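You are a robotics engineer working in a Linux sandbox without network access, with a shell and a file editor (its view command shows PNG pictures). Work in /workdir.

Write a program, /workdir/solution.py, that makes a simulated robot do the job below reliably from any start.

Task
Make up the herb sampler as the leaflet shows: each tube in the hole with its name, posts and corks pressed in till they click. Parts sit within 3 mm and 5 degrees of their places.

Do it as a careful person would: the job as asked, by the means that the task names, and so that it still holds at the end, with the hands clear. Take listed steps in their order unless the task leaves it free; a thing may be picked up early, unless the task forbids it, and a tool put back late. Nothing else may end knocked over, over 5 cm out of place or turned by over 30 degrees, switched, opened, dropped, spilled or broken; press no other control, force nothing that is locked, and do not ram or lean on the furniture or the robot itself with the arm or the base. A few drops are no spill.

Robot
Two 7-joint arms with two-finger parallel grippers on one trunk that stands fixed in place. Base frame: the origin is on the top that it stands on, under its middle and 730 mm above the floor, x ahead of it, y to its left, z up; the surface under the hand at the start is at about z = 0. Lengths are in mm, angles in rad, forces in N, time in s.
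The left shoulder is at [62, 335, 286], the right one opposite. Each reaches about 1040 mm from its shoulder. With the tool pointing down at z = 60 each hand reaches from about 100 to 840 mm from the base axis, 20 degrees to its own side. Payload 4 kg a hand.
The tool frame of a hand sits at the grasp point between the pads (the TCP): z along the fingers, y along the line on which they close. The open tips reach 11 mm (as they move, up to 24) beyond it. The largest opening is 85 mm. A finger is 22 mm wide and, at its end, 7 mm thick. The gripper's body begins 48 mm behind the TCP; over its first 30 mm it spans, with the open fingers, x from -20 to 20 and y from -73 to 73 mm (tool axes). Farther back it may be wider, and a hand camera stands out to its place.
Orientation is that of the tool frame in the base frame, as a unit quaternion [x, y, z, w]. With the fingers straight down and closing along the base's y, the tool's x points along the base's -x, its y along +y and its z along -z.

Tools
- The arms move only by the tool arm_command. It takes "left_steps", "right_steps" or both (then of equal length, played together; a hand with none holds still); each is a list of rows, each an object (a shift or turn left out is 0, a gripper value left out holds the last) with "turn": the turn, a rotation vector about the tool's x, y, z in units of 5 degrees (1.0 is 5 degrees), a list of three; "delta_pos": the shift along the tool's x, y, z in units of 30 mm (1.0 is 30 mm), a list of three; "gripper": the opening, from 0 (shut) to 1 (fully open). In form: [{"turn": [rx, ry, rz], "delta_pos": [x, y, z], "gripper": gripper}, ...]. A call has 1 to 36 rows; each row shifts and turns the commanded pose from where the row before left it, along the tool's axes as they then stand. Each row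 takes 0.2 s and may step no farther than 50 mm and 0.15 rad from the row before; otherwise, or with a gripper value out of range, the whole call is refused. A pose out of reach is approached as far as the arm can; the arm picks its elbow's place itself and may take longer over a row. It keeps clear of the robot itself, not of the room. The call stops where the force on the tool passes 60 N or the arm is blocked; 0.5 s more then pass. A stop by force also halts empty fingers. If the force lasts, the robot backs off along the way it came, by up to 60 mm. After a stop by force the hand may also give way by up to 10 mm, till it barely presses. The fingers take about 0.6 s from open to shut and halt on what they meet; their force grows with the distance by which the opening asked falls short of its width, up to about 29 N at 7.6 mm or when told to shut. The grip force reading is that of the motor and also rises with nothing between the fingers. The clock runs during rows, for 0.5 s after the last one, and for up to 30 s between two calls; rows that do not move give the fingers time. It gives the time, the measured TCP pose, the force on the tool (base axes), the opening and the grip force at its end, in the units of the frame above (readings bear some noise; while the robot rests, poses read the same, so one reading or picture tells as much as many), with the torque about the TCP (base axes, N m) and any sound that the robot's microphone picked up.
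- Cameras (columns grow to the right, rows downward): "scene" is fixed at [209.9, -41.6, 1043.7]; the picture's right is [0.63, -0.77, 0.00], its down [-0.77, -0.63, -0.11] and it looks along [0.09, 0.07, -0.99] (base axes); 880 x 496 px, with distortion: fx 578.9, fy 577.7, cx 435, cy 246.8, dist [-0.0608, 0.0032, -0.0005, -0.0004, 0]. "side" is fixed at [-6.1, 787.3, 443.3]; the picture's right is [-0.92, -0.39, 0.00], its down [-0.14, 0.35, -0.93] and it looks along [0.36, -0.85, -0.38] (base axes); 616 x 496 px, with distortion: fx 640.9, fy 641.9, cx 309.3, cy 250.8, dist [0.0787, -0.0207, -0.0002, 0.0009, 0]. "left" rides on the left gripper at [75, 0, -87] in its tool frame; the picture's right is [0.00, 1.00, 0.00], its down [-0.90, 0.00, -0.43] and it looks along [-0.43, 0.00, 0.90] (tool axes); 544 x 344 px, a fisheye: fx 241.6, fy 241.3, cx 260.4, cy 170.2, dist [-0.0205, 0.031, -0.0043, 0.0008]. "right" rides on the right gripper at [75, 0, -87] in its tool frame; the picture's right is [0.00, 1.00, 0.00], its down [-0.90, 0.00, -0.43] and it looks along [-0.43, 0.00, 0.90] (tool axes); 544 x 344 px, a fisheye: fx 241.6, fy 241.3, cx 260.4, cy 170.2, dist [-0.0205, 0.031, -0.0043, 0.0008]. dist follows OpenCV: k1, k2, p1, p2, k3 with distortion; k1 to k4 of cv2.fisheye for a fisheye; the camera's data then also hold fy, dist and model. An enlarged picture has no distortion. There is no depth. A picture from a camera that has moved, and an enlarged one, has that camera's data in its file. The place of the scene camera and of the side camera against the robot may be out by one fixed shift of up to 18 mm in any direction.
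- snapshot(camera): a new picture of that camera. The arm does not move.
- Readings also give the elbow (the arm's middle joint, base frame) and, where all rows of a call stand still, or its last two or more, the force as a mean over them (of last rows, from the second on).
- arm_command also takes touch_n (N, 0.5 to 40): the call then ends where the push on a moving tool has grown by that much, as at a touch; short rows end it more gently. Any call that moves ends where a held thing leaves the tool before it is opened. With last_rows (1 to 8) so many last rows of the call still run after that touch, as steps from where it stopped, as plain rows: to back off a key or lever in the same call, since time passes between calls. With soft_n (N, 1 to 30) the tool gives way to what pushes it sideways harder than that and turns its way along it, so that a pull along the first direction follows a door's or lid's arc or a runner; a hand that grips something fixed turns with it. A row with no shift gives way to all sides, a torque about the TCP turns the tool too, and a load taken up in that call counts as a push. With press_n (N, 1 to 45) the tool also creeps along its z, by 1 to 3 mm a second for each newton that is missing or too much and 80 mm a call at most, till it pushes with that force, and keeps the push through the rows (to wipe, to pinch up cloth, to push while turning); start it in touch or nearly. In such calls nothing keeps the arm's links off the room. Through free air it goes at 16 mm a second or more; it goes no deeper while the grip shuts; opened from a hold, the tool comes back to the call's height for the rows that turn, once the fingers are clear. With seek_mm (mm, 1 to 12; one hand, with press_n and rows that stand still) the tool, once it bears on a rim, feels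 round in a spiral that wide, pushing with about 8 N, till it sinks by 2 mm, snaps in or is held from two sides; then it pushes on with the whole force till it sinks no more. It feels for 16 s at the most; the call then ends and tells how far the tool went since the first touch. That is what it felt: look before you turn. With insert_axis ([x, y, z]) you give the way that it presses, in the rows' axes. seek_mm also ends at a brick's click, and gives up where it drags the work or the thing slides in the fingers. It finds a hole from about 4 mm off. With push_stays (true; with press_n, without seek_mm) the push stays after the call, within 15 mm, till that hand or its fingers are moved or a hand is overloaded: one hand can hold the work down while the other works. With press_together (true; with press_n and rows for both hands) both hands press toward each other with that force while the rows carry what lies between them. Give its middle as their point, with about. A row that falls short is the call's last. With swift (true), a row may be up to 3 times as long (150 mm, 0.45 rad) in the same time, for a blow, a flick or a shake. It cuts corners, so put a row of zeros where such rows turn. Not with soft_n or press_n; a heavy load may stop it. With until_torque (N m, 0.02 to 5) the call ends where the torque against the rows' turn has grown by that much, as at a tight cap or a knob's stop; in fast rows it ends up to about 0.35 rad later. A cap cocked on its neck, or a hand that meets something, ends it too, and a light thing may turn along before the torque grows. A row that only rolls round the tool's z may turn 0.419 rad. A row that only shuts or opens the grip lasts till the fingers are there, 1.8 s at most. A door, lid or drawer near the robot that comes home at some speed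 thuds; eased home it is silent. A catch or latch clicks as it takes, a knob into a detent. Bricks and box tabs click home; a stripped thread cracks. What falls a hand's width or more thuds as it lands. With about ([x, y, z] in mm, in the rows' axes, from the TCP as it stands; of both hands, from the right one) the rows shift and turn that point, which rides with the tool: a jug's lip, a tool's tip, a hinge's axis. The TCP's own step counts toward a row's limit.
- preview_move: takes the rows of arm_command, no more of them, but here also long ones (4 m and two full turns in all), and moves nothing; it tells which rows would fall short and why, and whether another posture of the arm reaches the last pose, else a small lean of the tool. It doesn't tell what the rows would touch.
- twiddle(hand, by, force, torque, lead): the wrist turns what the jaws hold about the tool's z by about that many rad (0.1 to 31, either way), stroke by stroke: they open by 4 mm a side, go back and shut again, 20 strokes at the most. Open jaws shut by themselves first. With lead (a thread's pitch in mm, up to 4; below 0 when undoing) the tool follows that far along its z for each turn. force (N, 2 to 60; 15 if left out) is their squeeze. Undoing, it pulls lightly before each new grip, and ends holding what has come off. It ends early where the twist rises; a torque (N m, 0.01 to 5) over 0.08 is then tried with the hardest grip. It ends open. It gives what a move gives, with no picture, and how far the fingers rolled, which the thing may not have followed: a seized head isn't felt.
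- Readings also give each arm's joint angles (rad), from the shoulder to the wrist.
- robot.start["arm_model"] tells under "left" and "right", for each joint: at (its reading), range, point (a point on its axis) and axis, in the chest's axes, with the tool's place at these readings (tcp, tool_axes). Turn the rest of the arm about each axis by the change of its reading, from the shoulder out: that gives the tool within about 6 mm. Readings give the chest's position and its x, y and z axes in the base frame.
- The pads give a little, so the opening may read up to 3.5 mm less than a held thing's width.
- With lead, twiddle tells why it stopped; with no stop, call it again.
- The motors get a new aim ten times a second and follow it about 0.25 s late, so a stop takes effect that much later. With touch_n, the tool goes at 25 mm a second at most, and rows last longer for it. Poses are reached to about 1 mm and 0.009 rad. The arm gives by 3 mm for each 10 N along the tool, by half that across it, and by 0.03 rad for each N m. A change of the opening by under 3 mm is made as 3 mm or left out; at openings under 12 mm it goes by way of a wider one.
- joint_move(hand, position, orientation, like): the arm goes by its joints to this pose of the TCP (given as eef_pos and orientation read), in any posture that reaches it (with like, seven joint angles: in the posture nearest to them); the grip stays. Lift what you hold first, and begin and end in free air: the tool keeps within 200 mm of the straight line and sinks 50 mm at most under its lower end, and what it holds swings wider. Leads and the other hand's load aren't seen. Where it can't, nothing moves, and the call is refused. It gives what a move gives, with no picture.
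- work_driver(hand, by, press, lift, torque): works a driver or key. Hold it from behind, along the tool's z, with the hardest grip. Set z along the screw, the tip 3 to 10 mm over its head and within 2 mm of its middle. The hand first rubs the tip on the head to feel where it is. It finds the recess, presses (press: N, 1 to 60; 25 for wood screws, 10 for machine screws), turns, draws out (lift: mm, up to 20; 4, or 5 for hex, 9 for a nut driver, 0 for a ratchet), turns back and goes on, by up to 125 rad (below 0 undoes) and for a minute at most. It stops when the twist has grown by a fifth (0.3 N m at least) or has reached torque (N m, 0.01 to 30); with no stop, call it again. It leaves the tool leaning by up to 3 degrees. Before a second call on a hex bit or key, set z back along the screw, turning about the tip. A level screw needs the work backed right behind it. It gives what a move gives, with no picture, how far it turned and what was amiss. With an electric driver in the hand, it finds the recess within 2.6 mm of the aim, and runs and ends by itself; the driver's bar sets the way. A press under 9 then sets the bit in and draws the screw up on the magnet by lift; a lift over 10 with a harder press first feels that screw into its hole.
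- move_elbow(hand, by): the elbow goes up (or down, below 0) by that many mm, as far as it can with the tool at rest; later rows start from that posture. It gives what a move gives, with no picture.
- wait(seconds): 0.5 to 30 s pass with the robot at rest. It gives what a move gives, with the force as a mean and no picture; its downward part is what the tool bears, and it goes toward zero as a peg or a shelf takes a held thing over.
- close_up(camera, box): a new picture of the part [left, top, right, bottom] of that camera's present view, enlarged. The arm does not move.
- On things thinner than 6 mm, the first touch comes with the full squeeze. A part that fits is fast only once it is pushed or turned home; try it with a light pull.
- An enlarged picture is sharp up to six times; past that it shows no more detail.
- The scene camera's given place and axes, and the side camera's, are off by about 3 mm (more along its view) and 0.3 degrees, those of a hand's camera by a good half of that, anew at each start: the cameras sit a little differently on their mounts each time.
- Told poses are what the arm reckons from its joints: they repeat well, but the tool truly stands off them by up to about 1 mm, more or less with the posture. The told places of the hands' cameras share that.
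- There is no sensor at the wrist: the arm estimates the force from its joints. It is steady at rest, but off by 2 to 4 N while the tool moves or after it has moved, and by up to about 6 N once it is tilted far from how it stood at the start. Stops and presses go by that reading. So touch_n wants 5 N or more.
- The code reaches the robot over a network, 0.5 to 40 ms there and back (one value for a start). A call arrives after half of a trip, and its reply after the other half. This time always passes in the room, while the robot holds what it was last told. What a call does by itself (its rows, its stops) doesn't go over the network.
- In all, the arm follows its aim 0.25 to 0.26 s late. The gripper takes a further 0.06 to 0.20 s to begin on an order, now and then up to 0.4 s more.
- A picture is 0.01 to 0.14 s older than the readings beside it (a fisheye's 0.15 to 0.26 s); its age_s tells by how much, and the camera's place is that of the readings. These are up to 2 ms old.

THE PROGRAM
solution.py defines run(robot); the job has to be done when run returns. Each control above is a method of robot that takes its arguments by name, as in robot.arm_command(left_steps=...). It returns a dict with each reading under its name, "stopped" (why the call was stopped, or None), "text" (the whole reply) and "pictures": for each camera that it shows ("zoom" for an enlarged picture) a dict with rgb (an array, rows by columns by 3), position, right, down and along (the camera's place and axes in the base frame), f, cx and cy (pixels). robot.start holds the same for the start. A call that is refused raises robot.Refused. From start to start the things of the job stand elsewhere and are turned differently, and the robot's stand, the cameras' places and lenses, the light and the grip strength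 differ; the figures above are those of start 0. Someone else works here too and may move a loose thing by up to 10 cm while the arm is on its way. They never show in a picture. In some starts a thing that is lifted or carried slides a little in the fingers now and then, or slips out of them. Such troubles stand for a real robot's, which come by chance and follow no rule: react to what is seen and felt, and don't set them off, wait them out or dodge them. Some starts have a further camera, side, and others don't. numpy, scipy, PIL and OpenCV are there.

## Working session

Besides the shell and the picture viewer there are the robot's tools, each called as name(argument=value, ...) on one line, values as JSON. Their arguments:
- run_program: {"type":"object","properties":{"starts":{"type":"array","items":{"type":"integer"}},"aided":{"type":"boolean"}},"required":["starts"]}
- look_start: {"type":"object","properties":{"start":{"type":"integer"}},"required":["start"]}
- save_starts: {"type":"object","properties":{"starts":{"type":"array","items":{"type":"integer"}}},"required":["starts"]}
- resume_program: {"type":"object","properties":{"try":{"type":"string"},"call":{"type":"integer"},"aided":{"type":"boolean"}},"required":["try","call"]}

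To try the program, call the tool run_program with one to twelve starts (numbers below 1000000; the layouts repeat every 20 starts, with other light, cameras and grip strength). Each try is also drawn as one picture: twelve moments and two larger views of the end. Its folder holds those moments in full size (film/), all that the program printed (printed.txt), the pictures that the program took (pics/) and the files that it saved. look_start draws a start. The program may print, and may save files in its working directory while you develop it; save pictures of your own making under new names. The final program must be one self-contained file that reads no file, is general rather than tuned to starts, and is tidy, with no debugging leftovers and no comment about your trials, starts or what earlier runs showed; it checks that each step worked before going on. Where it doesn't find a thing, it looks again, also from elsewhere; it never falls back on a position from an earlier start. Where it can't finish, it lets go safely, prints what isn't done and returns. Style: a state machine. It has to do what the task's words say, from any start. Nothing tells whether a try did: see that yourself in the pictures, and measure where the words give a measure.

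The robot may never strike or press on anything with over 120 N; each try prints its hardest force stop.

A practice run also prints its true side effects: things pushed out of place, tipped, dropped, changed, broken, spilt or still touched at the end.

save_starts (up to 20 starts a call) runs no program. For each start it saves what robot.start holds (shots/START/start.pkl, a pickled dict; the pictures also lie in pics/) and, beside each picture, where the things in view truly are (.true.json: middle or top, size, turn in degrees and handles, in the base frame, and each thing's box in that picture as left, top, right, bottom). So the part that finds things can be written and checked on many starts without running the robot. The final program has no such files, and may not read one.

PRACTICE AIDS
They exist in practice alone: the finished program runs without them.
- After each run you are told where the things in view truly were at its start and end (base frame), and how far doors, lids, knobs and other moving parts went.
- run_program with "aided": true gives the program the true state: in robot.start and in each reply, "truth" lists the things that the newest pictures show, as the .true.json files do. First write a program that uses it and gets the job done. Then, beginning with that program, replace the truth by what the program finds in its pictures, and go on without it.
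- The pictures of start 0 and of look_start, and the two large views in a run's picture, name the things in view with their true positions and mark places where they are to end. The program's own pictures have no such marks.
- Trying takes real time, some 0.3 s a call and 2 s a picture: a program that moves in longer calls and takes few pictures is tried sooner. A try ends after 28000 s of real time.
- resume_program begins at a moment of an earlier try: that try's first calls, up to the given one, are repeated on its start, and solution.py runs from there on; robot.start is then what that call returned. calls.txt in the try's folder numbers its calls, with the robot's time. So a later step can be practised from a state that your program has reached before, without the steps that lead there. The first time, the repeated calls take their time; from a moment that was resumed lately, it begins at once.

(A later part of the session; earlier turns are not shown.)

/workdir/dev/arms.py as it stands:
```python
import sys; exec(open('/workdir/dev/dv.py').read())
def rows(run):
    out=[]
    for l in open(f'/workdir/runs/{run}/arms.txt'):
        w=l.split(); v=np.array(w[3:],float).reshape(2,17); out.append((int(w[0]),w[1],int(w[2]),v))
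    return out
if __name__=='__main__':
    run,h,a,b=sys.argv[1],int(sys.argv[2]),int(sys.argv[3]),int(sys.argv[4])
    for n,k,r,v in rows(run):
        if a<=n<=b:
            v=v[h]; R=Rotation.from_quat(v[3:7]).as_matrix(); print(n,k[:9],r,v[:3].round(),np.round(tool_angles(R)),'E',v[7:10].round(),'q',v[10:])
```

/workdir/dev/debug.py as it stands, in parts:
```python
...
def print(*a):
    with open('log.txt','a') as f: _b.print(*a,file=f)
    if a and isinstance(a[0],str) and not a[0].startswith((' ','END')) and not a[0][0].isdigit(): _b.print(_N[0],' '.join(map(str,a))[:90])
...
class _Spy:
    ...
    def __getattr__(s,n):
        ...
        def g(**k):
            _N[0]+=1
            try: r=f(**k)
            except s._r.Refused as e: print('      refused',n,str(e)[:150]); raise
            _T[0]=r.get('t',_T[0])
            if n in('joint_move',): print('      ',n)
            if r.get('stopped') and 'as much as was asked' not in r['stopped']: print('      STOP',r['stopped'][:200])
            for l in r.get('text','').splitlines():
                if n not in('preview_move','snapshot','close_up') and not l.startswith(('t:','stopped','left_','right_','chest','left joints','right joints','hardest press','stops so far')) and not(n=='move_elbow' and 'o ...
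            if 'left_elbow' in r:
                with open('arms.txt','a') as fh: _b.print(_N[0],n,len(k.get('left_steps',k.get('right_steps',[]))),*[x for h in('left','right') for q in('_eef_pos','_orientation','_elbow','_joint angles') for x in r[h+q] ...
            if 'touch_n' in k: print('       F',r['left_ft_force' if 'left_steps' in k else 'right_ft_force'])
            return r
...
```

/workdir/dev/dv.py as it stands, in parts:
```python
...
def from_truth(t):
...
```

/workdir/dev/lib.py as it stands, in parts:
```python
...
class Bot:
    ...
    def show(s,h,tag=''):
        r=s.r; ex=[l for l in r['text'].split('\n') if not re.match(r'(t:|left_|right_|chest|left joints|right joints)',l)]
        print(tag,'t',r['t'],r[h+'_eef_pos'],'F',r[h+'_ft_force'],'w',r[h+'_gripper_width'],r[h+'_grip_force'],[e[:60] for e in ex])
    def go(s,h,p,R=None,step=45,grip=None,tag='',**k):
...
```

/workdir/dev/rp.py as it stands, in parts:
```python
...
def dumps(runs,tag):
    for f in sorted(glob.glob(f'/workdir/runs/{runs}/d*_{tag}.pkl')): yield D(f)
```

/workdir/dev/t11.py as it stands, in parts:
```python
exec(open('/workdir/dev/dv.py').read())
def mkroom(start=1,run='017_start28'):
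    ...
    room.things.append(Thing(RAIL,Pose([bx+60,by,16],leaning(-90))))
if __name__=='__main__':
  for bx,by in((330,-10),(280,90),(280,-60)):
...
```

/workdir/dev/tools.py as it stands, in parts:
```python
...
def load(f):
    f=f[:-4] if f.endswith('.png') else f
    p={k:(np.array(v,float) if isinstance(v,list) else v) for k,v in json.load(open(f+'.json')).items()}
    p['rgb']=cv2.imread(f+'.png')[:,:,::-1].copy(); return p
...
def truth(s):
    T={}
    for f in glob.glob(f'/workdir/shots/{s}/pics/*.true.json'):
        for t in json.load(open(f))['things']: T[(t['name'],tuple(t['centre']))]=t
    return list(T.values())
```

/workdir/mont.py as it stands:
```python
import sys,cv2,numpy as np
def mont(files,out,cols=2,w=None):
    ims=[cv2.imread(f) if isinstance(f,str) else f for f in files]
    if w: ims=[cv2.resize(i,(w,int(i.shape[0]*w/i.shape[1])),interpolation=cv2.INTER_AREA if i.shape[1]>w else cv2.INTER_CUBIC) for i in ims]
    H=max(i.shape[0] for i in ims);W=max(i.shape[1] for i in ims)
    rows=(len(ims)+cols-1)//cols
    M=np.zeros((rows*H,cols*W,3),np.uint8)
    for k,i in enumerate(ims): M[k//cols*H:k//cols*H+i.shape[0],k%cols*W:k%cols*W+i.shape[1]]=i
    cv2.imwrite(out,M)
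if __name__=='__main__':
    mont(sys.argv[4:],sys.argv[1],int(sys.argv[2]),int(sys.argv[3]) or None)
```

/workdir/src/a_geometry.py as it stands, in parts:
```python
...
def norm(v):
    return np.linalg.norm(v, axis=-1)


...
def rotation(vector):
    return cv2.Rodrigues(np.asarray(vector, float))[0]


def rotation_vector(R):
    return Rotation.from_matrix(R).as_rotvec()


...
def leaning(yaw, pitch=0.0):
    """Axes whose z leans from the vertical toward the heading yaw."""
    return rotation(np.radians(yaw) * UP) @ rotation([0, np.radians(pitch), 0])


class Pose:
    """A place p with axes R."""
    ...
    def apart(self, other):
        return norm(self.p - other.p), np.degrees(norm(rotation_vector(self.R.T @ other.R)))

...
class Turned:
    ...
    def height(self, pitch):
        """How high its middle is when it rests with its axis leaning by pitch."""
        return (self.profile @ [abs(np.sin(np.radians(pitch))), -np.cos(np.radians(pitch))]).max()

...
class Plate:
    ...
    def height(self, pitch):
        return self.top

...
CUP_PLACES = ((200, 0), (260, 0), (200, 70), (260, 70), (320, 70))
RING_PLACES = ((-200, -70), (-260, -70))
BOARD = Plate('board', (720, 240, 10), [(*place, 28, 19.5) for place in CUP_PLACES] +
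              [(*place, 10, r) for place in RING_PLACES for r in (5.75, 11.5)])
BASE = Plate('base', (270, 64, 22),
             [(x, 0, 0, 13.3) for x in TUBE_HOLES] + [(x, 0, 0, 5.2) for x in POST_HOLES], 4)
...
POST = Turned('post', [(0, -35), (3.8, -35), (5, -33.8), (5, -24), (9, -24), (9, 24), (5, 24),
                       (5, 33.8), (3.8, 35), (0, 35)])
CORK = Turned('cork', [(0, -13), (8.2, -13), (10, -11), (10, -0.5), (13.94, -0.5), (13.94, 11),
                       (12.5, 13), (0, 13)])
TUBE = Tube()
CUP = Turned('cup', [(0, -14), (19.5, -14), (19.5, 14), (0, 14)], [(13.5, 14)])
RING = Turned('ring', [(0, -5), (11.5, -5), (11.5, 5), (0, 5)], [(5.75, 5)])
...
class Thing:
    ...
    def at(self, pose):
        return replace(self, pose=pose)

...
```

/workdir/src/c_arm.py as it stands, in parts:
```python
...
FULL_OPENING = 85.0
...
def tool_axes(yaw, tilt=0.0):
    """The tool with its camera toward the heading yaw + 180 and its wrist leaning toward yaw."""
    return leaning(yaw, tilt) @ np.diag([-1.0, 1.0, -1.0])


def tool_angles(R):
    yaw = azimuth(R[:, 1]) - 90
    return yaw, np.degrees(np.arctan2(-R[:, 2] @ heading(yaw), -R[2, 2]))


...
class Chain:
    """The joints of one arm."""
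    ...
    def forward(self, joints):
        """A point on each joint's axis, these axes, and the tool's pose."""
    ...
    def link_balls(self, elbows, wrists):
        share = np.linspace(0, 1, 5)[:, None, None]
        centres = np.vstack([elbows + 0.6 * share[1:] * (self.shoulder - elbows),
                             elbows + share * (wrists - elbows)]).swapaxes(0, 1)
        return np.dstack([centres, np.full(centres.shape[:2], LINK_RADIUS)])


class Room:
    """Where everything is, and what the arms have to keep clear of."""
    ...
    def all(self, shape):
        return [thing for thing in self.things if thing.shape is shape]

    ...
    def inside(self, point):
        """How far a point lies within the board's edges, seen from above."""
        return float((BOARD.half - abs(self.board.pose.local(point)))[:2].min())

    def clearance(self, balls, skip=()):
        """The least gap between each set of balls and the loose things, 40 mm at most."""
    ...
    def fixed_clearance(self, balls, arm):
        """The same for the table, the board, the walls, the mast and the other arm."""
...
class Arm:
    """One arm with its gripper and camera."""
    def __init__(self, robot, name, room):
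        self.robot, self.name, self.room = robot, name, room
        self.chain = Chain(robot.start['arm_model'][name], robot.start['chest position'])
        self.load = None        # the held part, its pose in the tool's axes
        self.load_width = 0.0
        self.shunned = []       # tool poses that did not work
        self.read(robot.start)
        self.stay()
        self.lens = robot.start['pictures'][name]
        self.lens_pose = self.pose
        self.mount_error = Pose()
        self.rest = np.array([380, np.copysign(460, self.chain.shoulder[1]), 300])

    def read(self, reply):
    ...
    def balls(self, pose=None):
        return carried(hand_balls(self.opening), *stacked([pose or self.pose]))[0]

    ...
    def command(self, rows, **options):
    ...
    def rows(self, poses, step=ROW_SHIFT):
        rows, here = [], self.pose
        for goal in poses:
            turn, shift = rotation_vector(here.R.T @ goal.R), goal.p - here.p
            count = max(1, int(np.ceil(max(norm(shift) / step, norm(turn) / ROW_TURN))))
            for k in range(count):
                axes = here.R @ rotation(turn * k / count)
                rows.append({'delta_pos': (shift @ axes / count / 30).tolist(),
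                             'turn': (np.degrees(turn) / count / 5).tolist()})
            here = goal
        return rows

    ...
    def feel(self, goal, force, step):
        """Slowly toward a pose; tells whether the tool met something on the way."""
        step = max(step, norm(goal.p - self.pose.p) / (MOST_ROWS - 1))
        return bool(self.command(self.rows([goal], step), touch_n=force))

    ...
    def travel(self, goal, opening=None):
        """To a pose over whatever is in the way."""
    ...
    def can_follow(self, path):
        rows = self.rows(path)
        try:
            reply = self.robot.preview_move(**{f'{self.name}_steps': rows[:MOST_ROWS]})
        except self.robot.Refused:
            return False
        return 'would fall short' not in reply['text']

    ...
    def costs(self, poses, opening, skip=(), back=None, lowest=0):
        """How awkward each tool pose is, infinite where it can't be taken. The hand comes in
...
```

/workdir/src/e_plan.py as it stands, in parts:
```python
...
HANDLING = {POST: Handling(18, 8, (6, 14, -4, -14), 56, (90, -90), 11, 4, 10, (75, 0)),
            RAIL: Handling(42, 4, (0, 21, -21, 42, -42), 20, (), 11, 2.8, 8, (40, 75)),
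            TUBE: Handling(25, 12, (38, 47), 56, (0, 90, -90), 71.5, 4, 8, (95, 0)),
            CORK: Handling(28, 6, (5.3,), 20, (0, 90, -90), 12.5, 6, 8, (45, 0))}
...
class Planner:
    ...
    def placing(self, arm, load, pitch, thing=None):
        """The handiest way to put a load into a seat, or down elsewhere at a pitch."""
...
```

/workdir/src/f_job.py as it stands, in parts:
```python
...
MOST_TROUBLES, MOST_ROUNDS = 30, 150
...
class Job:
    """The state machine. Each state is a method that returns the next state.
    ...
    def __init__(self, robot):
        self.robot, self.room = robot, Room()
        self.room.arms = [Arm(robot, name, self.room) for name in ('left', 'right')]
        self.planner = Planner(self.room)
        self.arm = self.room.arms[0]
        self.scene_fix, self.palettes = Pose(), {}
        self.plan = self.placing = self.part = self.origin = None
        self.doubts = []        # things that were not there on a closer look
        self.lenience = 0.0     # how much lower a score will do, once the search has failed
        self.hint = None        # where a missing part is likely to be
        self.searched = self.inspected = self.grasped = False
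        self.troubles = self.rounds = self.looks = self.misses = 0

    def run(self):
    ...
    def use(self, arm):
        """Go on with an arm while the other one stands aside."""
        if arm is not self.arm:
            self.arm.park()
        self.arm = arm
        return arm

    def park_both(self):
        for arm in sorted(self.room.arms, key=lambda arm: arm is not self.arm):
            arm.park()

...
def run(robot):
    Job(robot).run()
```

View /workdir/runs/029_start111/film.png

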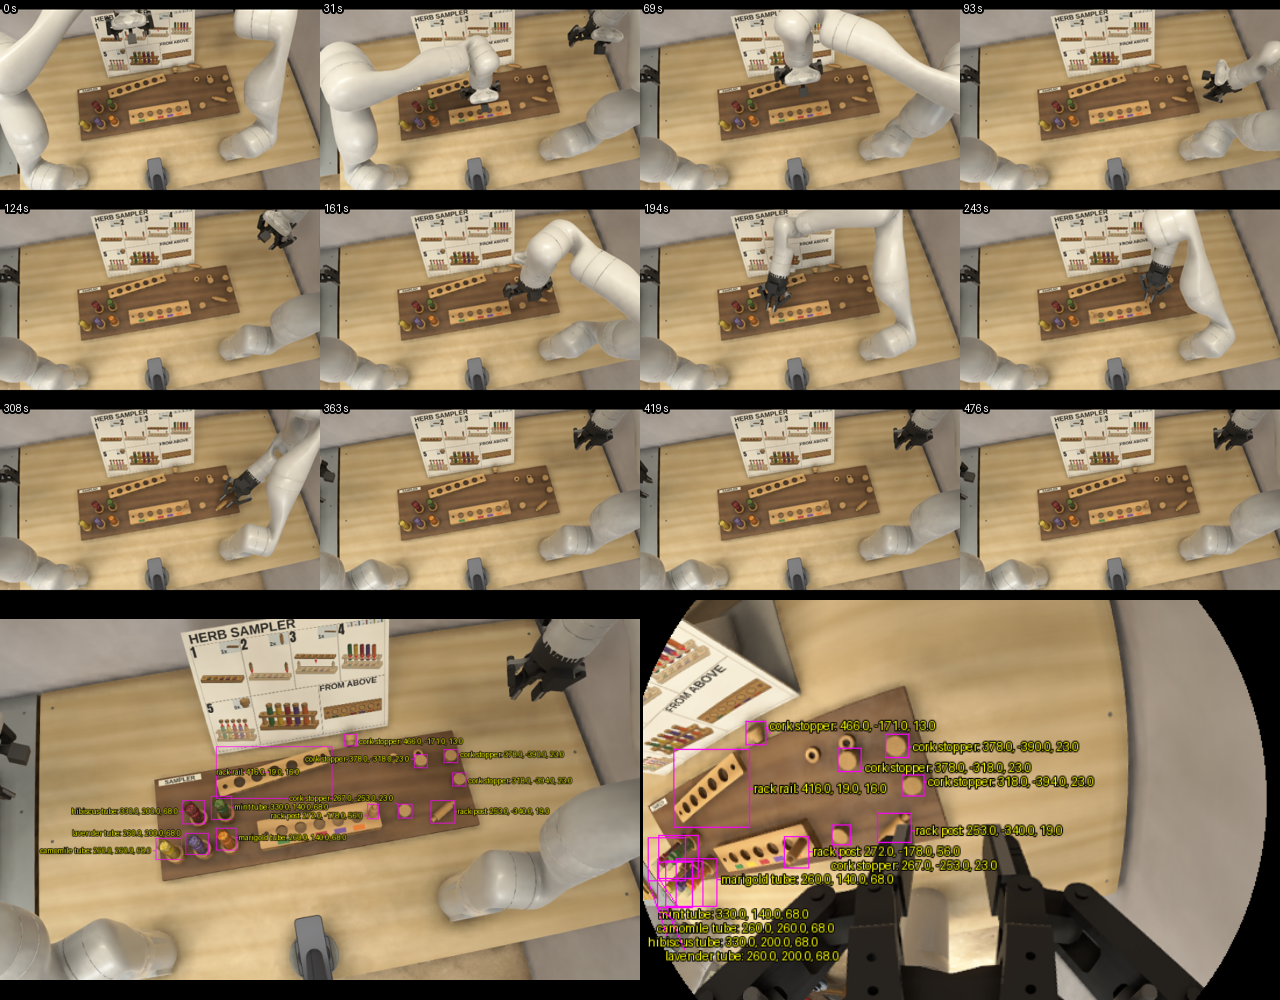

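```bash
cd /workdir && python3 dev/arms.py 029_start111 1 60 94; python3 dev/arms.py 029_start111 0 236 246; grep -v "^       F\|CHOOSE\|^    tube\|^    cork\|^    rail" runs/029_start111/log.txt | sed -n '/^244/,$p' | cut -c1-150 | head -40
```

```text
61 wait 0 [300. -60. 181.] [-180.    0.] E [ 100. -204.  685.] q [ 1.31  0.31  0.6   1.99 -0.22  0.9  -0.61]
63 wait 0 [300. -60. 181.] [-180.    0.] E [ 100. -204.  685.] q [ 1.31  0.31  0.6   1.99 -0.22  0.9  -0.61]
66 move_elbo 0 [300. -60. 181.] [-180.    0.] E [ 100. -204.  685.] q [ 1.31  0.31  0.6   1.99 -0.22  0.9  -0.61]
67 arm_comma 10 [ 256. -408.  180.] [-114.   -0.] E [  13. -438.  690.] q [ 1.08 -0.3   1.24  2.4   0.37  0.87  1.04]
68 move_elbo 0 [ 256. -408.  180.] [-114.   -0.] E [  22. -387.  701.] q [ 0.85 -0.17  1.12  2.4   0.22  0.83  1.26]
69 arm_comma 1 [ 254. -408.  181.] [-114.    8.] E [   4. -411.  695.] q [ 0.87 -0.25  1.27  2.4   0.14  0.82  1.44]
70 move_elbo 0 [ 255. -408.  182.] [-114.    8.] E [  17. -380.  702.] q [ 0.72 -0.17  1.19  2.4   0.03  0.82  1.58]
71 arm_comma 1 [ 254. -408.  181.] [-114.   15.] E [   2. -414.  694.] q [ 0.86 -0.26  1.44  2.4   0.    0.82  1.71]
72 move_elbo 0 [ 254. -408.  181.] [-114.   15.] E [  23. -380.  702.] q [ 0.76 -0.16  1.42  2.4  -0.12  0.83  1.89]
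73 arm_comma 1 [ 254. -408.  181.] [-115.   22.] E [   1. -429.  691.] q [ 0.93 -0.29  1.66  2.39 -0.11  0.84  1.94]
74 move_elbo 0 [ 254. -408.  181.] [-115.   22.] E [  36. -390.  702.] q [ 0.98 -0.17  1.83  2.39 -0.25  0.88  2.15]
75 arm_comma 1 [ 253. -407.  180.] [-114.   30.] E [   3. -456.  684.] q [ 1.04 -0.35  1.91  2.37 -0.19  0.89  2.13]
76 move_elbo 0 [ 253. -408.  180.] [-114.   30.] E [  44. -421.  697.] q [ 1.23 -0.23  2.21  2.37 -0.32  0.94  2.34]
77 arm_comma 1 [ 254. -407.  180.] [-114.   37.] E [  23. -471.  681.] q [ 1.2  -0.36  2.23  2.35 -0.3   0.95  2.37]
78 move_elbo 0 [ 254. -407.  180.] [-114.   37.] E [  56. -450.  689.] q [ 1.39 -0.3   2.49  2.35 -0.38  1.    2.51]
79 arm_comma 2 [ 254. -409.  181.] [-114.   52.] E [  16. -549.  643.] q [ 1.3  -0.57  2.47  2.29 -0.35  1.07  2.56]
80 move_elbo 0 [ 254. -408.  181.] [-114.   52.] E [  19. -548.  644.] q [ 1.31 -0.56  2.48  2.29 -0.35  1.07  2.56]
81 arm_comma 1 [ 254. -407.  144.] [-115.   53.] E [  15. -592.  613.] q [ 1.34 -0.69  2.5   2.31 -0.31  0.94  2.56]
82 move_elbo 0 [ 254. -407.  144.] [-115.   52.] E [  78. -568.  633.] q [ 1.57 -0.61  2.84  2.3  -0.46  1.03  2.8 ]
83 arm_comma 2 [ 254. -407.   72.] [-115.   53.] E [  46. -654.  555.] q [ 1.48 -0.88  2.71  2.31 -0.35  0.75  2.74]
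84 wait 0 [ 254. -408.   72.] [-115.   52.] E [  47. -651.  558.] q [ 1.48 -0.87  2.7   2.32 -0.35  0.75  2.74]
87 move_elbo 0 [ 255. -408.   73.] [-115.   52.] E [ 104. -635.  573.] q [ 1.66 -0.82  2.96  2.31 -0.54  0.85  2.98]
88 arm_comma 1 [ 253. -408.   72.] [-114.   52.] E [  98. -637.  572.] q [ 1.64 -0.83  2.93  2.31 -0.52  0.84  2.96]
89 arm_comma 1 [ 263. -388.   54.] [-114.   52.] E [  88. -660.  545.] q [ 1.6  -0.91  2.82  2.35 -0.51  0.69  2.92]
90 arm_comma 8 [ 272. -370.   37.] [-114.   51.] E [  56. -688.  507.] q [ 1.51 -1.03  2.61  2.41 -0.34  0.46  2.7 ]
91 arm_comma 2 [ 253. -407.   72.] [-114.   52.] E [   9. -662.  540.] q [ 1.37 -0.93  2.55  2.32 -0.19  0.7   2.55]
92 arm_comma 1 [ 254. -408.   72.] [-114.   52.] E [   9. -662.  540.] q [ 1.37 -0.93  2.55  2.32 -0.19  0.7   2.55]
93 arm_comma 2 [ 253. -408.  132.] [-114.   52.] E [   3. -606.  599.] q [ 1.31 -0.74  2.45  2.32 -0.26  0.88  2.51]
94 arm_comma 5 [ 253. -409.  329.] [-114.   52.] E [  36. -399.  701.] q [ 1.02 -0.18  2.24  2.08 -0.47  1.63  2.47]
236 arm_comma 1 [378. 460. 302.] [15. -0.] E [132. 284. 698.] q [ 0.68  0.19  1.28  1.79 -0.18  1.29 -2.77]
237 arm_comma 2 [378. 460. 302.] [15. -0.] E [132. 284. 698.] q [ 0.68  0.19  1.28  1.79 -0.18  1.29 -2.77]
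239 move_elbo 0 [378. 460. 302.] [15. -0.] E [132. 284. 698.] q [ 0.68  0.19  1.28  1.79 -0.18  1.29 -2.77]
240 arm_comma 6 [378. 460. 302.] [15. -0.] E [132. 284. 698.] q [ 0.68  0.19  1.28  1.79 -0.18  1.29 -2.77]
241 arm_comma 10 [378. 460. 302.] [15. -0.] E [132. 284. 698.] q [ 0.68  0.19  1.28  1.79 -0.18  1.29 -2.77]
242 arm_comma 1 [378. 460. 330.] [15. -0.] E [118. 292. 701.] q [ 0.72  0.15  1.29  1.72 -0.14  1.38 -2.81]
243 joint_mov 0 [ 222. -288.  330.] [-240.   45.] E [ 88. 186. 680.] q [ 1.41  0.36 -0.04  1.65  0.66  0.49 -0.89]
244 arm_comma 1 [ 222. -288.  330.] [-240.   45.] E [ 88. 186. 680.] q [ 1.41  0.36 -0.04  1.65  0.66  0.49 -0.9 ]
245 arm_comma 1 [ 222. -288.  330.] [-240.   45.] E [ 88. 186. 680.] q [ 1.41  0.36 -0.04  1.65  0.66  0.49 -0.9 ]
246 joint_mov 0 [380. 460. 330.] [-105.   -0.] E [ 93. 347. 705.] q [-0.33  0.09  0.07  1.69 -0.01  1.36 -0.91]
244 t322 c58 SURVEY
       joint_move
    post [ 253.3 -340.    19. ] tilt 90.0 az -60 sc 0.66 
262 t329 c73 CALIBRATE
    fix [  3.77   6.14 -10.2 ] [array([ 1.47, -1.46,  0.39]), array([-1.09, -1.15,  1.53])] base [270.5 -59.5  21. ] tilt 0.0 az -89 sc 0.94 board [33
    plan 3.2 left [ 244.6 -324.8   36.9] (-60,-45) open 32 post [ 253.3 -340.    19. ] tilt 90.0 az 120 sc 0.66 herb None
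262 t329 c74 APPROACH
       joint_move
approach: the left arm did not get to [ 224. -288.   79.]
264 t356 c74 RECOVER
265 t356 c74 SURVEY
       joint_move
    post [ 253.3 -340.    19. ] tilt 90.0 az -60 sc 0.65 
283 t363 c88 CALIBRATE
    fix [  3.77   6.14 -10.2 ] [array([ 1.47, -1.46,  0.39]), array([-1.09, -1.15,  1.53])] base [270.5 -59.5  21. ] tilt 0.0 az -89 sc 0.94 board [33
    plan 8.9 left [ 244.6 -324.8   36.9] (-60,-45) open 32 post [ 253.3 -340.    19. ] tilt 90.0 az 120 sc 0.65 herb None
283 t363 c89 APPROACH
       joint_move
approach: the left arm did not get to [ 224. -288.   79.]
285 t385 c89 RECOVER
286 t385 c89 SURVEY
       joint_move
    post [ 253.3 -340.    19. ] tilt 90.0 az -60 sc 0.66 
304 t392 c101 CALIBRATE
    fix [  3.77   6.14 -10.2 ] [array([ 1.47, -1.46,  0.39]), array([-1.09, -1.15,  1.53])] base [270.5 -59.5  21. ] tilt 0.0 az -89 sc 0.94 board [33
    plan 9.3 left [ 244.6 -324.8   36.9] (-240,45) open 32 post [ 253.3 -340.    19. ] tilt 90.0 az 120 sc 0.66 herb None
304 t392 c102 APPROACH
       joint_move
approach: the left arm did not get to [ 224. -288.   79.]
308 t412 c102 RECOVER
309 t413 c102 SURVEY
       joint_move
    post [ 253.3 -340.    19. ] tilt 90.0 az -60 sc 0.66 
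327 t419 c114 CALIBRATE
    fix [  3.77   6.14 -10.2 ] [array([ 1.47, -1.46,  0.39]), array([-1.09, -1.15,  1.53])] base [270.5 -59.5  21. ] tilt 0.0 az -89 sc 0.94 board [33
    plan 14.9 left [ 244.6 -324.8   36.9] (-240,45) open 32 post [ 253.3 -340.    19. ] tilt 90.0 az 120 sc 0.66 herb None
327 t419 c115 APPROACH
       joint_move
approach: the left arm did not get to [ 224. -288.   79.]
329 t438 c115 RECOVER
```

```bash
cd /workdir && grep -h -i -r "leant\|blocked\|itself\|mast\|trunk" runs/*/log.txt runs/*/printed.txt 2>/dev/null | sed 's/[0-9]\+/N/g' | cut -c1-220 | sort | uniq -c | sort -rn | head -20; python3 - <<'E'
import pickle
S=pickle.load(open('/workdir/shots/1/start.pkl','rb'))
print(S['arm_model']['right']['range'])
E
python3 dev/arms.py 029_start109 1 70 90;python3 dev/arms.py 029_start109 1 850 866;  grep -B8 "did not get" runs/029_start109/log.txt | cut -c1-150
```

```text
     68        hardest press of base, trunk or arm so far: N N
      4        the right upper arm leant on something, up to N N
      3       STOP stopped in row N (right hand): the arm was blocked (upper arm on something outside); the commanded pose is now the measured one
      2 approach: the right arm stopped: stopped in row N (right hand): the arm was blocked (upper arm on something outside); the commanded pose is now the measured one
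      1 N approach: the right arm stopped: stopped in row N (right hand): the arm was blocked (upper arm on something outside); the commanded pose is now the measured one
      1 N approach: the right arm stopped: stopped in row N (right hand): the arm was blocked (upper
[[-3.05433, 3.05433], [-2.19911, 2.19911], [-3.05433, 3.05433], [0.03491, 2.53073], [-3.05433, 3.05433], [-2.04204, 2.04204], [-3.05433, 3.05433]]
70 arm_comma 1 [ 380. -460.  300.] [-15.  -0.] E [ 136. -282.  697.] q [ 0.68  0.2   1.28  1.8  -0.2   1.29 -2.76]
71 joint_mov 0 [ 380. -460.  300.] [-15.  -0.] E [ 136. -282.  697.] q [ 0.68  0.2   1.28  1.8  -0.2   1.29 -2.76]
72 arm_comma 7 [ 380. -460.  300.] [-15.  -0.] E [ 135. -282.  697.] q [ 0.68  0.2   1.28  1.8  -0.2   1.29 -2.76]
73 wait 0 [ 380. -460.  300.] [-15.  -0.] E [ 136. -282.  697.] q [ 0.68  0.2   1.28  1.8  -0.2   1.29 -2.76]
75 arm_comma 6 [ 380. -460.  300.] [-15.  -0.] E [ 136. -282.  697.] q [ 0.68  0.2   1.28  1.8  -0.2   1.29 -2.76]
76 joint_mov 0 [ 380. -460.  300.] [-15.  -0.] E [ 136. -282.  697.] q [ 0.68  0.2   1.28  1.8  -0.2   1.29 -2.76]
77 arm_comma 1 [ 380. -460.  300.] [-15.  -0.] E [ 136. -282.  697.] q [ 0.68  0.2   1.28  1.8  -0.2   1.29 -2.76]
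78 arm_comma 1 [ 380. -460.  331.] [-15.  -0.] E [ 121. -290.  700.] q [ 0.71  0.16  1.29  1.72 -0.15  1.38 -2.81]
84 arm_comma 1 [ 380. -460.  329.] [-15.   0.] E [ 127. -287.  699.] q [ 0.7   0.17  1.28  1.71 -0.17  1.39 -2.78]
85 joint_mov 0 [462. -88. 330.] [44.  0.] E [ 197. -251.  676.] q [ 0.56  0.38  0.03  1.3  -0.01  1.45 -2.9 ]
86 arm_comma 5 [462. -88. 330.] [45. 26.] E [ 291. -163.  595.] q [ 0.64  0.74  0.14  0.79  0.02  2.05 -2.87]
87 arm_comma 1 [462. -88. 330.] [45. 26.] E [ 292. -163.  595.] q [ 0.64  0.74  0.14  0.79  0.02  2.05 -2.87]
88 arm_comma 1 [462. -88. 330.] [45. 26.] E [ 292. -163.  595.] q [ 0.64  0.74  0.14  0.79  0.02  2.05 -2.87]
89 joint_mov 0 [ 380. -460.  330.] [-15.   0.] E [  94. -349.  705.] q [-0.36  0.09  0.03  1.69 -0.    1.36 -3.01]
90 arm_comma 1 [ 380. -460.  300.] [-15.   0.] E [ 101. -351.  704.] q [-0.36  0.11  0.03  1.77 -0.    1.27 -3.01]
850 arm_comma 1 [ 347. -471.   77.] [-165.  -45.] E [ 388. -336.  549.] q [0.   0.89 0.27 1.66 0.15 1.31 0.42]
851 arm_comma 10 [ 385. -107.   77.] [-212.   11.] E [ 160. -123.  638.] q [ 1.15  0.57  0.55  2.09 -0.2   0.5  -1.06]
852 move_elbo 0 [ 384. -107.   77.] [-212.   11.] E [ 176. -143.  645.] q [ 1.04  0.55  0.4   2.08 -0.03  0.49 -1.23]
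853 arm_comma 1 [387. -71.  76.] [-216.   17.] E [144. -95. 625.] q [ 1.25  0.63  0.52  2.   -0.01  0.55 -1.45]
854 move_elbo 0 [387. -71.  76.] [-216.   17.] E [ 169. -118.  633.] q [ 1.12  0.6   0.33  1.99  0.21  0.56 -1.66]
855 arm_comma 6 [386. -72. 331.] [-216.   17.] E [ 105. -244.  695.] q [ 1.14  0.23  0.33  1.57  0.23  1.33 -1.51]
861 arm_comma 3 [387. -70. 328.] [-216.    0.] E [ 133. -244.  691.] q [ 0.92  0.27  0.34  1.49 -0.09  1.4  -1.21]
862 joint_mov 0 [405. 111. 330.] [-240.   -0.] E [ 214. -140.  628.] q [ 0.91  0.62  0.02  0.92 -0.02  1.6  -1.94]
863 arm_comma 6 [403. 111. 329.] [-240.   42.] E [142.  24. 497.] q [ 1.36  1.03  0.85  0.46  0.01  2.05 -1.81]
864 arm_comma 1 [403. 110. 330.] [-240.   42.] E [142.  24. 498.] q [ 1.36  1.03  0.85  0.45  0.01  2.06 -1.81]
866 joint_mov 0 [ 380. -460.  329.] [-15.  -0.] E [  70. -494.  673.] q [-1.44  0.41 -1.49  1.66  0.42  1.45  2.79]
       joint_move
      refused joint_move it found no way there; nothing moved
      refused joint_move it found no way there; nothing moved
      refused joint_move it found no way there; nothing moved
      refused joint_move it found no way there; nothing moved
      refused joint_move it found no way there; nothing moved
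       joint_move
       right hand out of reach, approached as far as the arm can: row 4 (row 4: joint 6 at its en
approach: the right arm did not get to [462. -88.  85.]
--
    placing 1.0 seat None [404.4 111.3  36.6] (-240,45)
      refused joint_move it found no way there; nothing moved
      refused joint_move it found no way there; nothing moved
      refused joint_move it found no way there; nothing moved
      refused joint_move it found no way there; nothing moved
      refused joint_move it found no way there; nothing moved
       joint_move
       right hand out of reach, approached as far as the arm can: row 6 (row 6: joint 6 at its en
carry: the right arm did not get to [404. 111.  77.]
```

```bash
cd /workdir && cat dev/tools.py | head -30; ls shots/3/pics; nproc; python3 - <<'E'
import json,glob
for s in range(20):
    f=glob.glob(f'/workdir/shots/{s}/pics/*scene*.true.json')[0]
    T=json.load(open(f))
    if s==3: print(json.dumps(T)[:700])
    T=T if isinstance(T,list) else T['things']
    print(s,len(T),[ (t['name'][:6],*[int(v) for v in t['centre'][:2]]) for t in T if 'board' in t['name'] or 'leaf' in t['name'] or 'rail' in t['name']])
E
```

```text
import json,glob,sys,os
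sys.path.insert(0,'/workdir'); sys.path.insert(0,'/workdir/dev')
import numpy as np, cv2
from lib import project
from mont import mont
def load(f):
    f=f[:-4] if f.endswith('.png') else f
    p={k:(np.array(v,float) if isinstance(v,list) else v) for k,v in json.load(open(f+'.json')).items()}
    p['rgb']=cv2.imread(f+'.png')[:,:,::-1].copy(); return p
def ortho(p,x0,x1,y0,y1,z,s):
    X,Y=np.meshgrid(np.arange(x1,x0,-1/s),np.arange(y1,y0,-1/s),indexing='ij')
    u=project(p,np.stack([X,Y,0*X+z],-1)).astype(np.float32)
    return cv2.remap(p['rgb'],u[...,0],u[...,1],cv2.INTER_LINEAR)
def truth(s):
    T={}
    for f in glob.glob(f'/workdir/shots/{s}/pics/*.true.json'):
        for t in json.load(open(f))['things']: T[(t['name'],tuple(t['centre']))]=t
    return list(T.values())
000_left.json
000_left.png
000_left.true.json
000_right.json
000_right.png
000_right.true.json
000_scene.json
000_scene.png
000_scene.true.json
000_side.json
000_side.png
000_side.true.json
2
0 16 [('rack r', 408, 72), ('herb s', 588, 105), ('sample', 330, 40)]
1 16 [('rack r', 390, -10), ('sample', 330, -10), ('herb s', 615, 34)]
2 16 [('rack r', 390, 40), ('herb s', 622, 66), ('sample', 330, 40)]
{"time_s": 0.0, "things": [{"name": "rack rail", "centre": [434.0, 176.0, 16.0], "size": [270.0, 42.0, 12.0], "yaw": -93.0, "tilt": 0, "foot_top_z": [10.0, 22.0], "box": [253, 199, 373, 317]}, {"name": "mint tube", "centre": [330.0, 290.0, 68.0], "size": [25.0, 25.0, 115.0], "yaw": -120.0, "tilt": 0, "foot_top_z": [10.0, 125.0], "box": [290, 333, 317, 349]}, {"name": "camomile tube", "centre": [260.0, 410.0, 68.0], "size": [25.0, 25.0, 115.0], "yaw": -105.0, "tilt": 0, "foot_top_z": [10.0, 125.0], "box": [270, 412, 300, 436]}, {"name": "hibiscus tube", "centre": [330.0, 350.0, 68.0], "size": [25.0, 25.0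, 115.0], "yaw": -90.0, "tilt": 0, "foot_top_z": [10.0, 125.0], "box": [264, 360, 294, 377
3 16 [('rack r', 434, 176), ('herb s', 608, 164), ('sample', 330, 90)]
4 16 [('rack r', 390, 40), ('herb s', 609, 106), ('sample', 330, 40)]
5 16 [('rack r', 402, 79), ('herb s', 625, 45), ('sample', 330, 40)]
6 16 [('rack r', 417, 187), ('sample', 330, 40), ('herb s', 587, -30)]
7 16 [('rack r', 366, -13), ('herb s', 599, -55), ('sample', 330, 40)]
8 16 [('rack r', 340, 90), ('herb s', 565, 19), ('sample', 280, 90)]
9 16 [('rack r', 412, 112), ('herb s', 617, -82), ('sample', 330, -60)]
10 16 [('rack r', 390, 40), ('herb s', 602, -9), ('sample', 330, 40)]
11 16 [('rack r', 416, 19), ('herb s', 585, -60), ('sample', 330, -60)]
12 16 [('rack r', 390, -60), ('herb s', 602, -119), ('sample', 330, -60)]
13 16 [('rack r', 407, 188), ('herb s', 576, 36), ('sample', 330, 90)]
14 16 [('rack r', 390, 40), ('herb s', 606, -15), ('sample', 330, 40)]
15 16 [('rack r', 448, 213), ('herb s', 615, 76), ('sample', 330, 90)]
16 16 [('rack r', 340, 40), ('herb s', 570, 8), ('sample', 280, 40)]
17 16 [('rack r', 307, 74), ('herb s', 568, 35), ('sample', 280, 40)]
18 16 [('rack r', 412, 258), ('herb s', 629, 38), ('sample', 330, 90)]
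19 16 [('rack r', 390, 40), ('herb s', 593, 93), ('sample', 330, 40)]
```

```bash
cd /workdir && cat > dev/ksim.py <<'E'
# kinematic dry run of the planner: python3 dev/ksim.py first last [v]
import os; os.environ['OMP_NUM_THREADS']=os.environ['OPENBLAS_NUM_THREADS']='1'
exec(open('/workdir/dev/dv.py').read())
cv2.setNumThreads(1)
class Sim:
    class Refused(Exception): pass
    def __init__(s,S):
        s.start=S; s.ch={h:Chain(S['arm_model'][h],S['chest position']) for h in('left','right')}
        s.q={h:np.array(S[h+'_joint angles'],float) for h in s.ch}; s.w={h:85. for h in s.ch}; s.worst=(99,); s.job=None; s.n=0; s.jm=0; s.t=0
        s.start={**S,**s.reply()}
    def reply(s):
        r={'stopped':None,'text':''}
        for h,c in s.ch.items():
            P,A,T=c.forward(s.q[h]); r.update({h+'_eef_pos':T.p,h+'_orientation':Rotation.from_matrix(T.R).as_quat(),h+'_joint angles':s.q[h],h+'_elbow':P[3],h+'_gripper_width':s.w[h]})
        return r
    def solve(s,h,q,pose,n=4):
        c=s.ch[h]; lo,hi=c.limits.T+[[.05],[-.05]]
        for _ in range(n):
            P,A,T=c.forward(q); J=np.c_[np.cross(A,T.p-P),A*300].T; g=np.r_[pose.p-T.p,300*rotation_vector(pose.R@T.R.T)]
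            if norm(g)<.3: break
            d=J.T@np.linalg.solve(J@J.T+25*np.eye(6),g); out=(q+d<lo)|(q+d>hi)
            if out.any():
                d0=(np.clip(q+d,lo,hi)-q)*out; J2=J*~out; d=d0+J2.T@np.linalg.solve(J2@J2.T+25*np.eye(6),g-J@d0)
            q=np.clip(q+d*min(1,.4/max(abs(d).max(),1e-9)),lo,hi)
        return q,max(c.forward(q)[2].apart(pose)*np.array([1,2]))
    def note(s,h,q):
        room=s.job.room
        if room.board:
            arm=[a for a in room.arms if a.name==h][0]; P,A,T=s.ch[h].forward(q)
            b=s.ch[h].link_balls(P[3][None],(T.p-Chain.WRIST*T.axis)[None]); b[...,3]=60
            g=min(room.fixed_clearance(b,arm)[0],room.clearance(b)[0])
            if g<s.worst[0]: s.worst=(round(g),h,T.p.round(),np.round(tool_angles(T.R)),P[3].round())
    def play(s,k,note):
        h='left' if 'left_steps' in k else 'right'; q=s.q[h]; pose=s.ch[h].forward(q)[2]; bad=False
        for r in k[h+'_steps']:
            if 'gripper' in r and note: s.w[h]=85*r['gripper']
            pose=pose@Pose(30*np.array(r.get('delta_pos',[0,0,0])),rotation(np.radians(5)*np.array(r.get('turn',[0,0,0.]))))
            q,e=s.solve(h,q,pose); bad|=e>3
            if note: s.note(h,q); s.t+=.2
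        return h,q,bad
    def arm_command(s,**k):
        h,q,bad=s.play(k,True); s.q[h]=q; s.n+=1; s.t+=.5; return s.reply()
    def preview_move(s,**k): return {'text':'would fall short' if s.play(k,False)[2] else ''}
    def wait(s,seconds): return s.reply()
    def move_elbow(s,hand,by):
        c,q=s.ch[hand],s.q[hand]; lo,hi=c.limits.T+[[.08],[-.08]]; pose=c.forward(q)[2]; z0=c.forward(q)[0][3][2]
        for _ in range(40):
            P,A,T=c.forward(q); n=np.linalg.svd(np.c_[np.cross(A,T.p-P),A*300].T)[2][-1]*.05
            z,q2=max(((c.forward(q+k*n)[0][3][2],q+k*n) for k in(1,-1)),key=lambda x:x[0])
            if z<P[3][2]+.3 or (q2<lo).any() and (q2-q)[q2<lo].min()<0 or (q2>hi).any() and (q2-q)[q2>hi].max()>0 or z>z0+by: break
            q=s.solve(hand,q2,pose)[0]; s.note(hand,q)
        s.q[hand]=q; s.t+=1; s.n+=1; return s.reply()
    def joint_move(s,hand,position,orientation,like):
        q,e=s.solve(hand,np.clip(like,*s.ch[hand].limits.T),Pose(position,Rotation.from_quat(orientation).as_matrix()),15)
        if e>1: raise s.Refused('no way')
        s.q[hand]=q; s.jm+=1; s.t+=8; s.n+=1; return s.reply()
def layout(seed):
    rng=np.random.default_rng(seed); T={}
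    for t in truth(seed%20): T[(t['name'],tuple(np.round(t['centre'],-1)))]=t
    things=[from_truth(t) for t in T.values()]
    room=Room(); room.board=[t for t in things if t.shape is BOARD][0]; room.base=[t for t in things if t.shape is BASE][0]
    room.things=[room.base]+[t for t in things if t.shape not in(BOARD,BASE)]+[Thing(shape,room.board.pose@Pose([*p,BOARD.top+shape.top])) for shape,ps in((CUP,CUP_PLACES),(RING,RING_PLACES)) for p in ps]
    for i,t in enumerate(room.all(TUBE)): t.herb=i
    for t in room.all(POST): t.top_known=False
    if seed>=20:
        for t in room.all(POST)+room.all(CORK):
            for _ in range(200):
                p=t.pose.p+np.r_[rng.uniform(-70,70,2),0]; pitch=90 if t.shape is POST else rng.choice([0,0,0,0,90,180])
                p[2]=t.shape.height(pitch)+10*(room.inside(p)>0); n=t.at(Pose(p,leaning(rng.uniform(0,360),pitch)))
                if room.clearance(n.balls()[None],[t])[0]>14 and abs(room.inside(p))>18 and p[0]>200: t.pose=n.pose; break
    return room,rng
class Dry(Job):
    def set_up(s):
        r=s.lay; s.park_both(); s.room.board,s.room.base,s.room.things=r.board,r.base,r.things
        for arm in s.room.arms:
            s.use(arm)
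            for yaw in (0, np.copysign(90, arm.rest[1]), 180): arm.travel(Pose(r.base.pose.p + [30, 0, 160], tool_axes(yaw)), FULL_OPENING)
        return s.choose
    def survey(s): s.park_both(); return s.choose
    def name_tubes(s): pass
    def recognise(s,v,t): return replace(t,score=1)
    def measure_load(s): pass
    def aim(s): return s.placing.target
    def check_seat(s,*a): pass
    def set_down(s): s.aside+=1; return Job.set_down(s)
    def heard_click(s): c,s.click=s.click,False; return c
    def press(s): s.click=s.part.top_known or s.rng.random()<.5; return Job.press(s)
    def grasp(s):
        if V: print('  grasp %.1f'%s.plan.cost,s.plan.arm.name,s.plan.thing.shape.name,s.plan.tool.p.round(),np.round(tool_angles(s.plan.tool.R)))
        s.robot.width=HANDLING[s.plan.thing.shape].width; s.costs.append(s.plan.cost); return Job.grasp(s)
Arm.look=lambda s,*a:None
def _push(s,goal,force): s.feel(goal,force,4); return 0
Arm.push=_push
def _grip(s,o): s.command([{'gripper':(o or s.robot.width)/85}]) if o or True else 0
Arm.grip=_grip
def rack_seen(view,room,*a,**k): return replace(room.base,score=1)
V=len(sys.argv)>3; MOST_TROUBLES=8
S=pickle.load(open('/workdir/shots/1/start.pkl','rb'))
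for seed in (range(int(sys.argv[1]),int(sys.argv[2])) if __name__=='__main__' else ()):
    R=Sim(S); J=R.job=Dry(R); J.lay,J.rng=layout(seed); J.click=False; J.aside=0; J.costs=[]; t0=time.time()
    J.run(); print('==',seed,'troubles',J.troubles,'aside',J.aside,'jm',R.jm,'t %.0f'%R.t,'cpu %.0f'%(time.time()-t0),'maxcost %.0f'%max(J.costs+[0]),'worst',*R.worst,flush=True)
E
(python3 dev/ksim.py 0 10 > /tmp/k0.txt 2>&1 & python3 dev/ksim.py 10 20 > /tmp/k1.txt 2>&1; wait); cat /tmp/k0.txt /tmp/k1.txt | cut -c1-170
```

```text
approach: the left arm did not get to [ 244. -194.   85.]
== 0 troubles 1 aside 3 jm 3 t 508 cpu 37 maxcost 17 worst -3 left [ 244. -194.  157.] [-240.   38.] [ 39. 125. 652.]
approach: the left arm did not get to [ 240. -238.   79.]
approach: the left arm did not get to [ 240. -238.   79.]
approach: the right arm did not get to [ 242. -241.   73.]
approach: the left arm did not get to [ 240. -238.   79.]
approach: the left arm did not get to [ 240. -238.   79.]
approach: the right arm did not get to [ 242. -241.   73.]
approach: the left arm did not get to [ 240. -238.   79.]
approach: the left arm did not get to [ 240. -238.   79.]
Not done: 1 of 2 posts not in place.
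Not done: 1 of 1 rails not in place.
Not done: 5 of 5 tubes not in place.
Not done: 5 of 5 corks not in place.
== 1 troubles 8 aside 3 jm 20 t 433 cpu 26 maxcost 17 worst -53 left [ 240. -238.  190.] [-240.   45.] [-34. 105. 629.]
== 2 troubles 0 aside 4 jm 2 t 485 cpu 35 maxcost 17 worst 21 left [ 452. -260.  300.] [-180.   45.] [163.  42. 574.]
== 3 troubles 0 aside 2 jm 3 t 411 cpu 27 maxcost 14 worst -2 right [261. 347. 330.] [-255.  -15.] [183. -14. 534.]
== 4 troubles 0 aside 2 jm 1 t 475 cpu 37 maxcost 17 worst 18 right [321.  14. 155.] [-208.   14.] [  61. -111.  645.]
== 5 troubles 0 aside 6 jm 5 t 574 cpu 44 maxcost 18 worst 16 left [ 339. -194.   90.] [-179.   30.] [124.  27. 571.]
== 6 troubles 0 aside 3 jm 3 t 510 cpu 37 maxcost 17 worst 9 left [365. -89. 185.] [ 60. -45.] [124. -16. 516.]
== 7 troubles 0 aside 3 jm 2 t 501 cpu 36 maxcost 17 worst 24 right [260. 240. 300.] [-150.    0.] [168. -60. 590.]
approach: the left arm did not get to [ 233. -212.   85.]
approach: the left arm did not get to [ 250. -278.   69.]
approach: the left arm did not get to [ 250. -278.   69.]
approach: the left arm did not get to [ 250. -278.   69.]
approach: the left arm did not get to [ 250. -278.   69.]
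approach: the left arm did not get to [ 250. -278.   69.]
approach: the left arm did not get to [ 250. -278.   69.]
approach: the left arm did not get to [ 388. -300.   69.]
Not done: 1 of 2 posts not in place.
Not done: 1 of 1 rails not in place.
Not done: 5 of 5 tubes not in place.
Not done: 5 of 5 corks not in place.
== 8 troubles 8 aside 2 jm 20 t 321 cpu 15 maxcost 17 worst -7 left [ 233. -212.  155.] [-241.   38.] [ 48. 120. 650.]
approach: the left arm did not get to [ 390. -166.   85.]
carry: the right arm did not get to [403. 112.  76.]
== 9 troubles 2 aside 3 jm 7 t 527 cpu 34 maxcost 17 worst -32 left [ 389. -167.  335.] [-132.   37.] [123. -29. 497.]
approach: the right arm did not get to [327. -63. 109.]
== 10 troubles 1 aside 3 jm 5 t 525 cpu 36 maxcost 17 worst 29 right [260. 240. 273.] [-135.    0.] [152. -55. 591.]
choose: there is no way to grasp a post
choose: there is no way to grasp a post
choose: there is no way to grasp a post
choose: there is no way to grasp a post
choose: there is no way to grasp a post
choose: there is no way to grasp a post
choose: there is no way to grasp a post
choose: there is no way to grasp a post
Not done: 1 of 2 posts not in place.
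Not done: 1 of 1 rails not in place.
Not done: 5 of 5 tubes not in place.
Not done: 5 of 5 corks not in place.
== 11 troubles 8 aside 1 jm 1 t 107 cpu 11 maxcost 15 worst 2 right [ 274. -364.   36.] [-114.   52.] [ 104. -678.  519.]
approach: the left arm did not get to [ 320. -260.  106.]
== 12 troubles 1 aside 3 jm 6 t 515 cpu 36 maxcost 17 worst -78 left [ 241. -285.  330.] [-240.   45.] [-73. 128. 630.]
approach: the left arm did not get to [ 373. -297.   63.]
approach: the left arm did not get to [ 371. -296.   69.]
approach: the left arm did not get to [ 371. -296.   69.]
approach: the left arm did not get to [ 373. -297.   63.]
Not done: 1 of 2 posts not in place.
Not done: 1 of 1 rails not in place.
Not done: 5 of 5 tubes not in place.
Not done: 5 of 5 corks not in place.
== 13 troubles 4 aside 72 jm 9 t 1369 cpu 150 maxcost 17 worst -3 right [ 448. -351.  357.] [-35.  38.] [ 276. -533.  585.]
approach: the left arm did not get to [ 317. -106.   85.]
approach: the right arm did not get to [360. -21.  85.]
== 14 troubles 2 aside 1 jm 8 t 499 cpu 33 maxcost 17 worst -23 left [ 317. -105.  330.] [-117.   38.] [ 77.  -1. 546.]
approach: the right arm did not get to [244.  17. 116.]
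approach: the right arm did not get to [283.  22. 116.]
approach: the right arm did not get to [448. 213.  94.]
approach: the right arm did not get to [448. 213.  94.]
== 15 troubles 4 aside 2 jm 10 t 559 cpu 39 maxcost 17 worst -2 right [261. 347. 330.] [-255.  -15.] [181. -13. 535.]
approach: the left arm did not get to [ 254. -194.   85.]
approach: the left arm did not get to [ 255. -197.   79.]
== 16 troubles 2 aside 4 jm 8 t 588 cpu 36 maxcost 17 worst -16 left [ 255. -197.  187.] [-60. -45.] [ -5. 125. 648.]
approach: the left arm did not get to [ 250. -328.   69.]
== 17 troubles 1 aside 1 jm 5 t 463 cpu 33 maxcost 17 worst -91 left [ 271. -364.  330.] [-240.   52.] [-55.  74. 599.]
approach: the right arm did not get to [412. 258.  94.]
== 18 troubles 1 aside 1 jm 7 t 478 cpu 31 maxcost 17 worst -6 right [261. 347. 330.] [-255.  -15.] [172. -10. 534.]
approach: the left arm did not get to [ 444. -154.   75.]
== 19 troubles 1 aside 2 jm 9 t 543 cpu 33 maxcost 17 worst 0 right [261. 357. 330.] [-255.  -15.] [189.   7. 503.]
```

```bash
cd /workdir && cat src/[a-z]_*.py > solution.py && cat >> solution.py <<'E'
def run(robot):
    np.set_printoptions(precision=1,suppress=True)
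    J=Job(robot); J.park_both(); a=J.room.arms[0]
    a.travel(Pose([380,100,330],tool_axes(180)))
    def pv(tag,*goals):
        rows=a.rows(list(goals))
        try: t=robot.preview_move(left_steps=rows[:36])['text']
        except robot.Refused as e: t='refused '+str(e)
        print(tag,len(rows),t[:420].replace('\n',' | '))
    for z in (330,500):
        pv('hand to mast z%d'%z,Pose([380,0,z],tool_axes(180)),Pose([0,0,z],tool_axes(180)))
    pv('wrist to mast',Pose([380,0,330],tool_axes(180,45)),Pose([380,0,150],tool_axes(180,45)),Pose([200,0,150],tool_axes(180,45)))
    pv('cross',Pose([380,-100,330],tool_axes(120,45)),Pose([240,-238,330],tool_axes(120,45)),Pose([240,-238,80],tool_axes(120,45)))
    pv('cross2',Pose([380,-100,330],tool_axes(120,45)),Pose([200,-300,330],tool_axes(120,45)),Pose([200,-300,80],tool_axes(120,45)))
E
```

```text
(no output)
```

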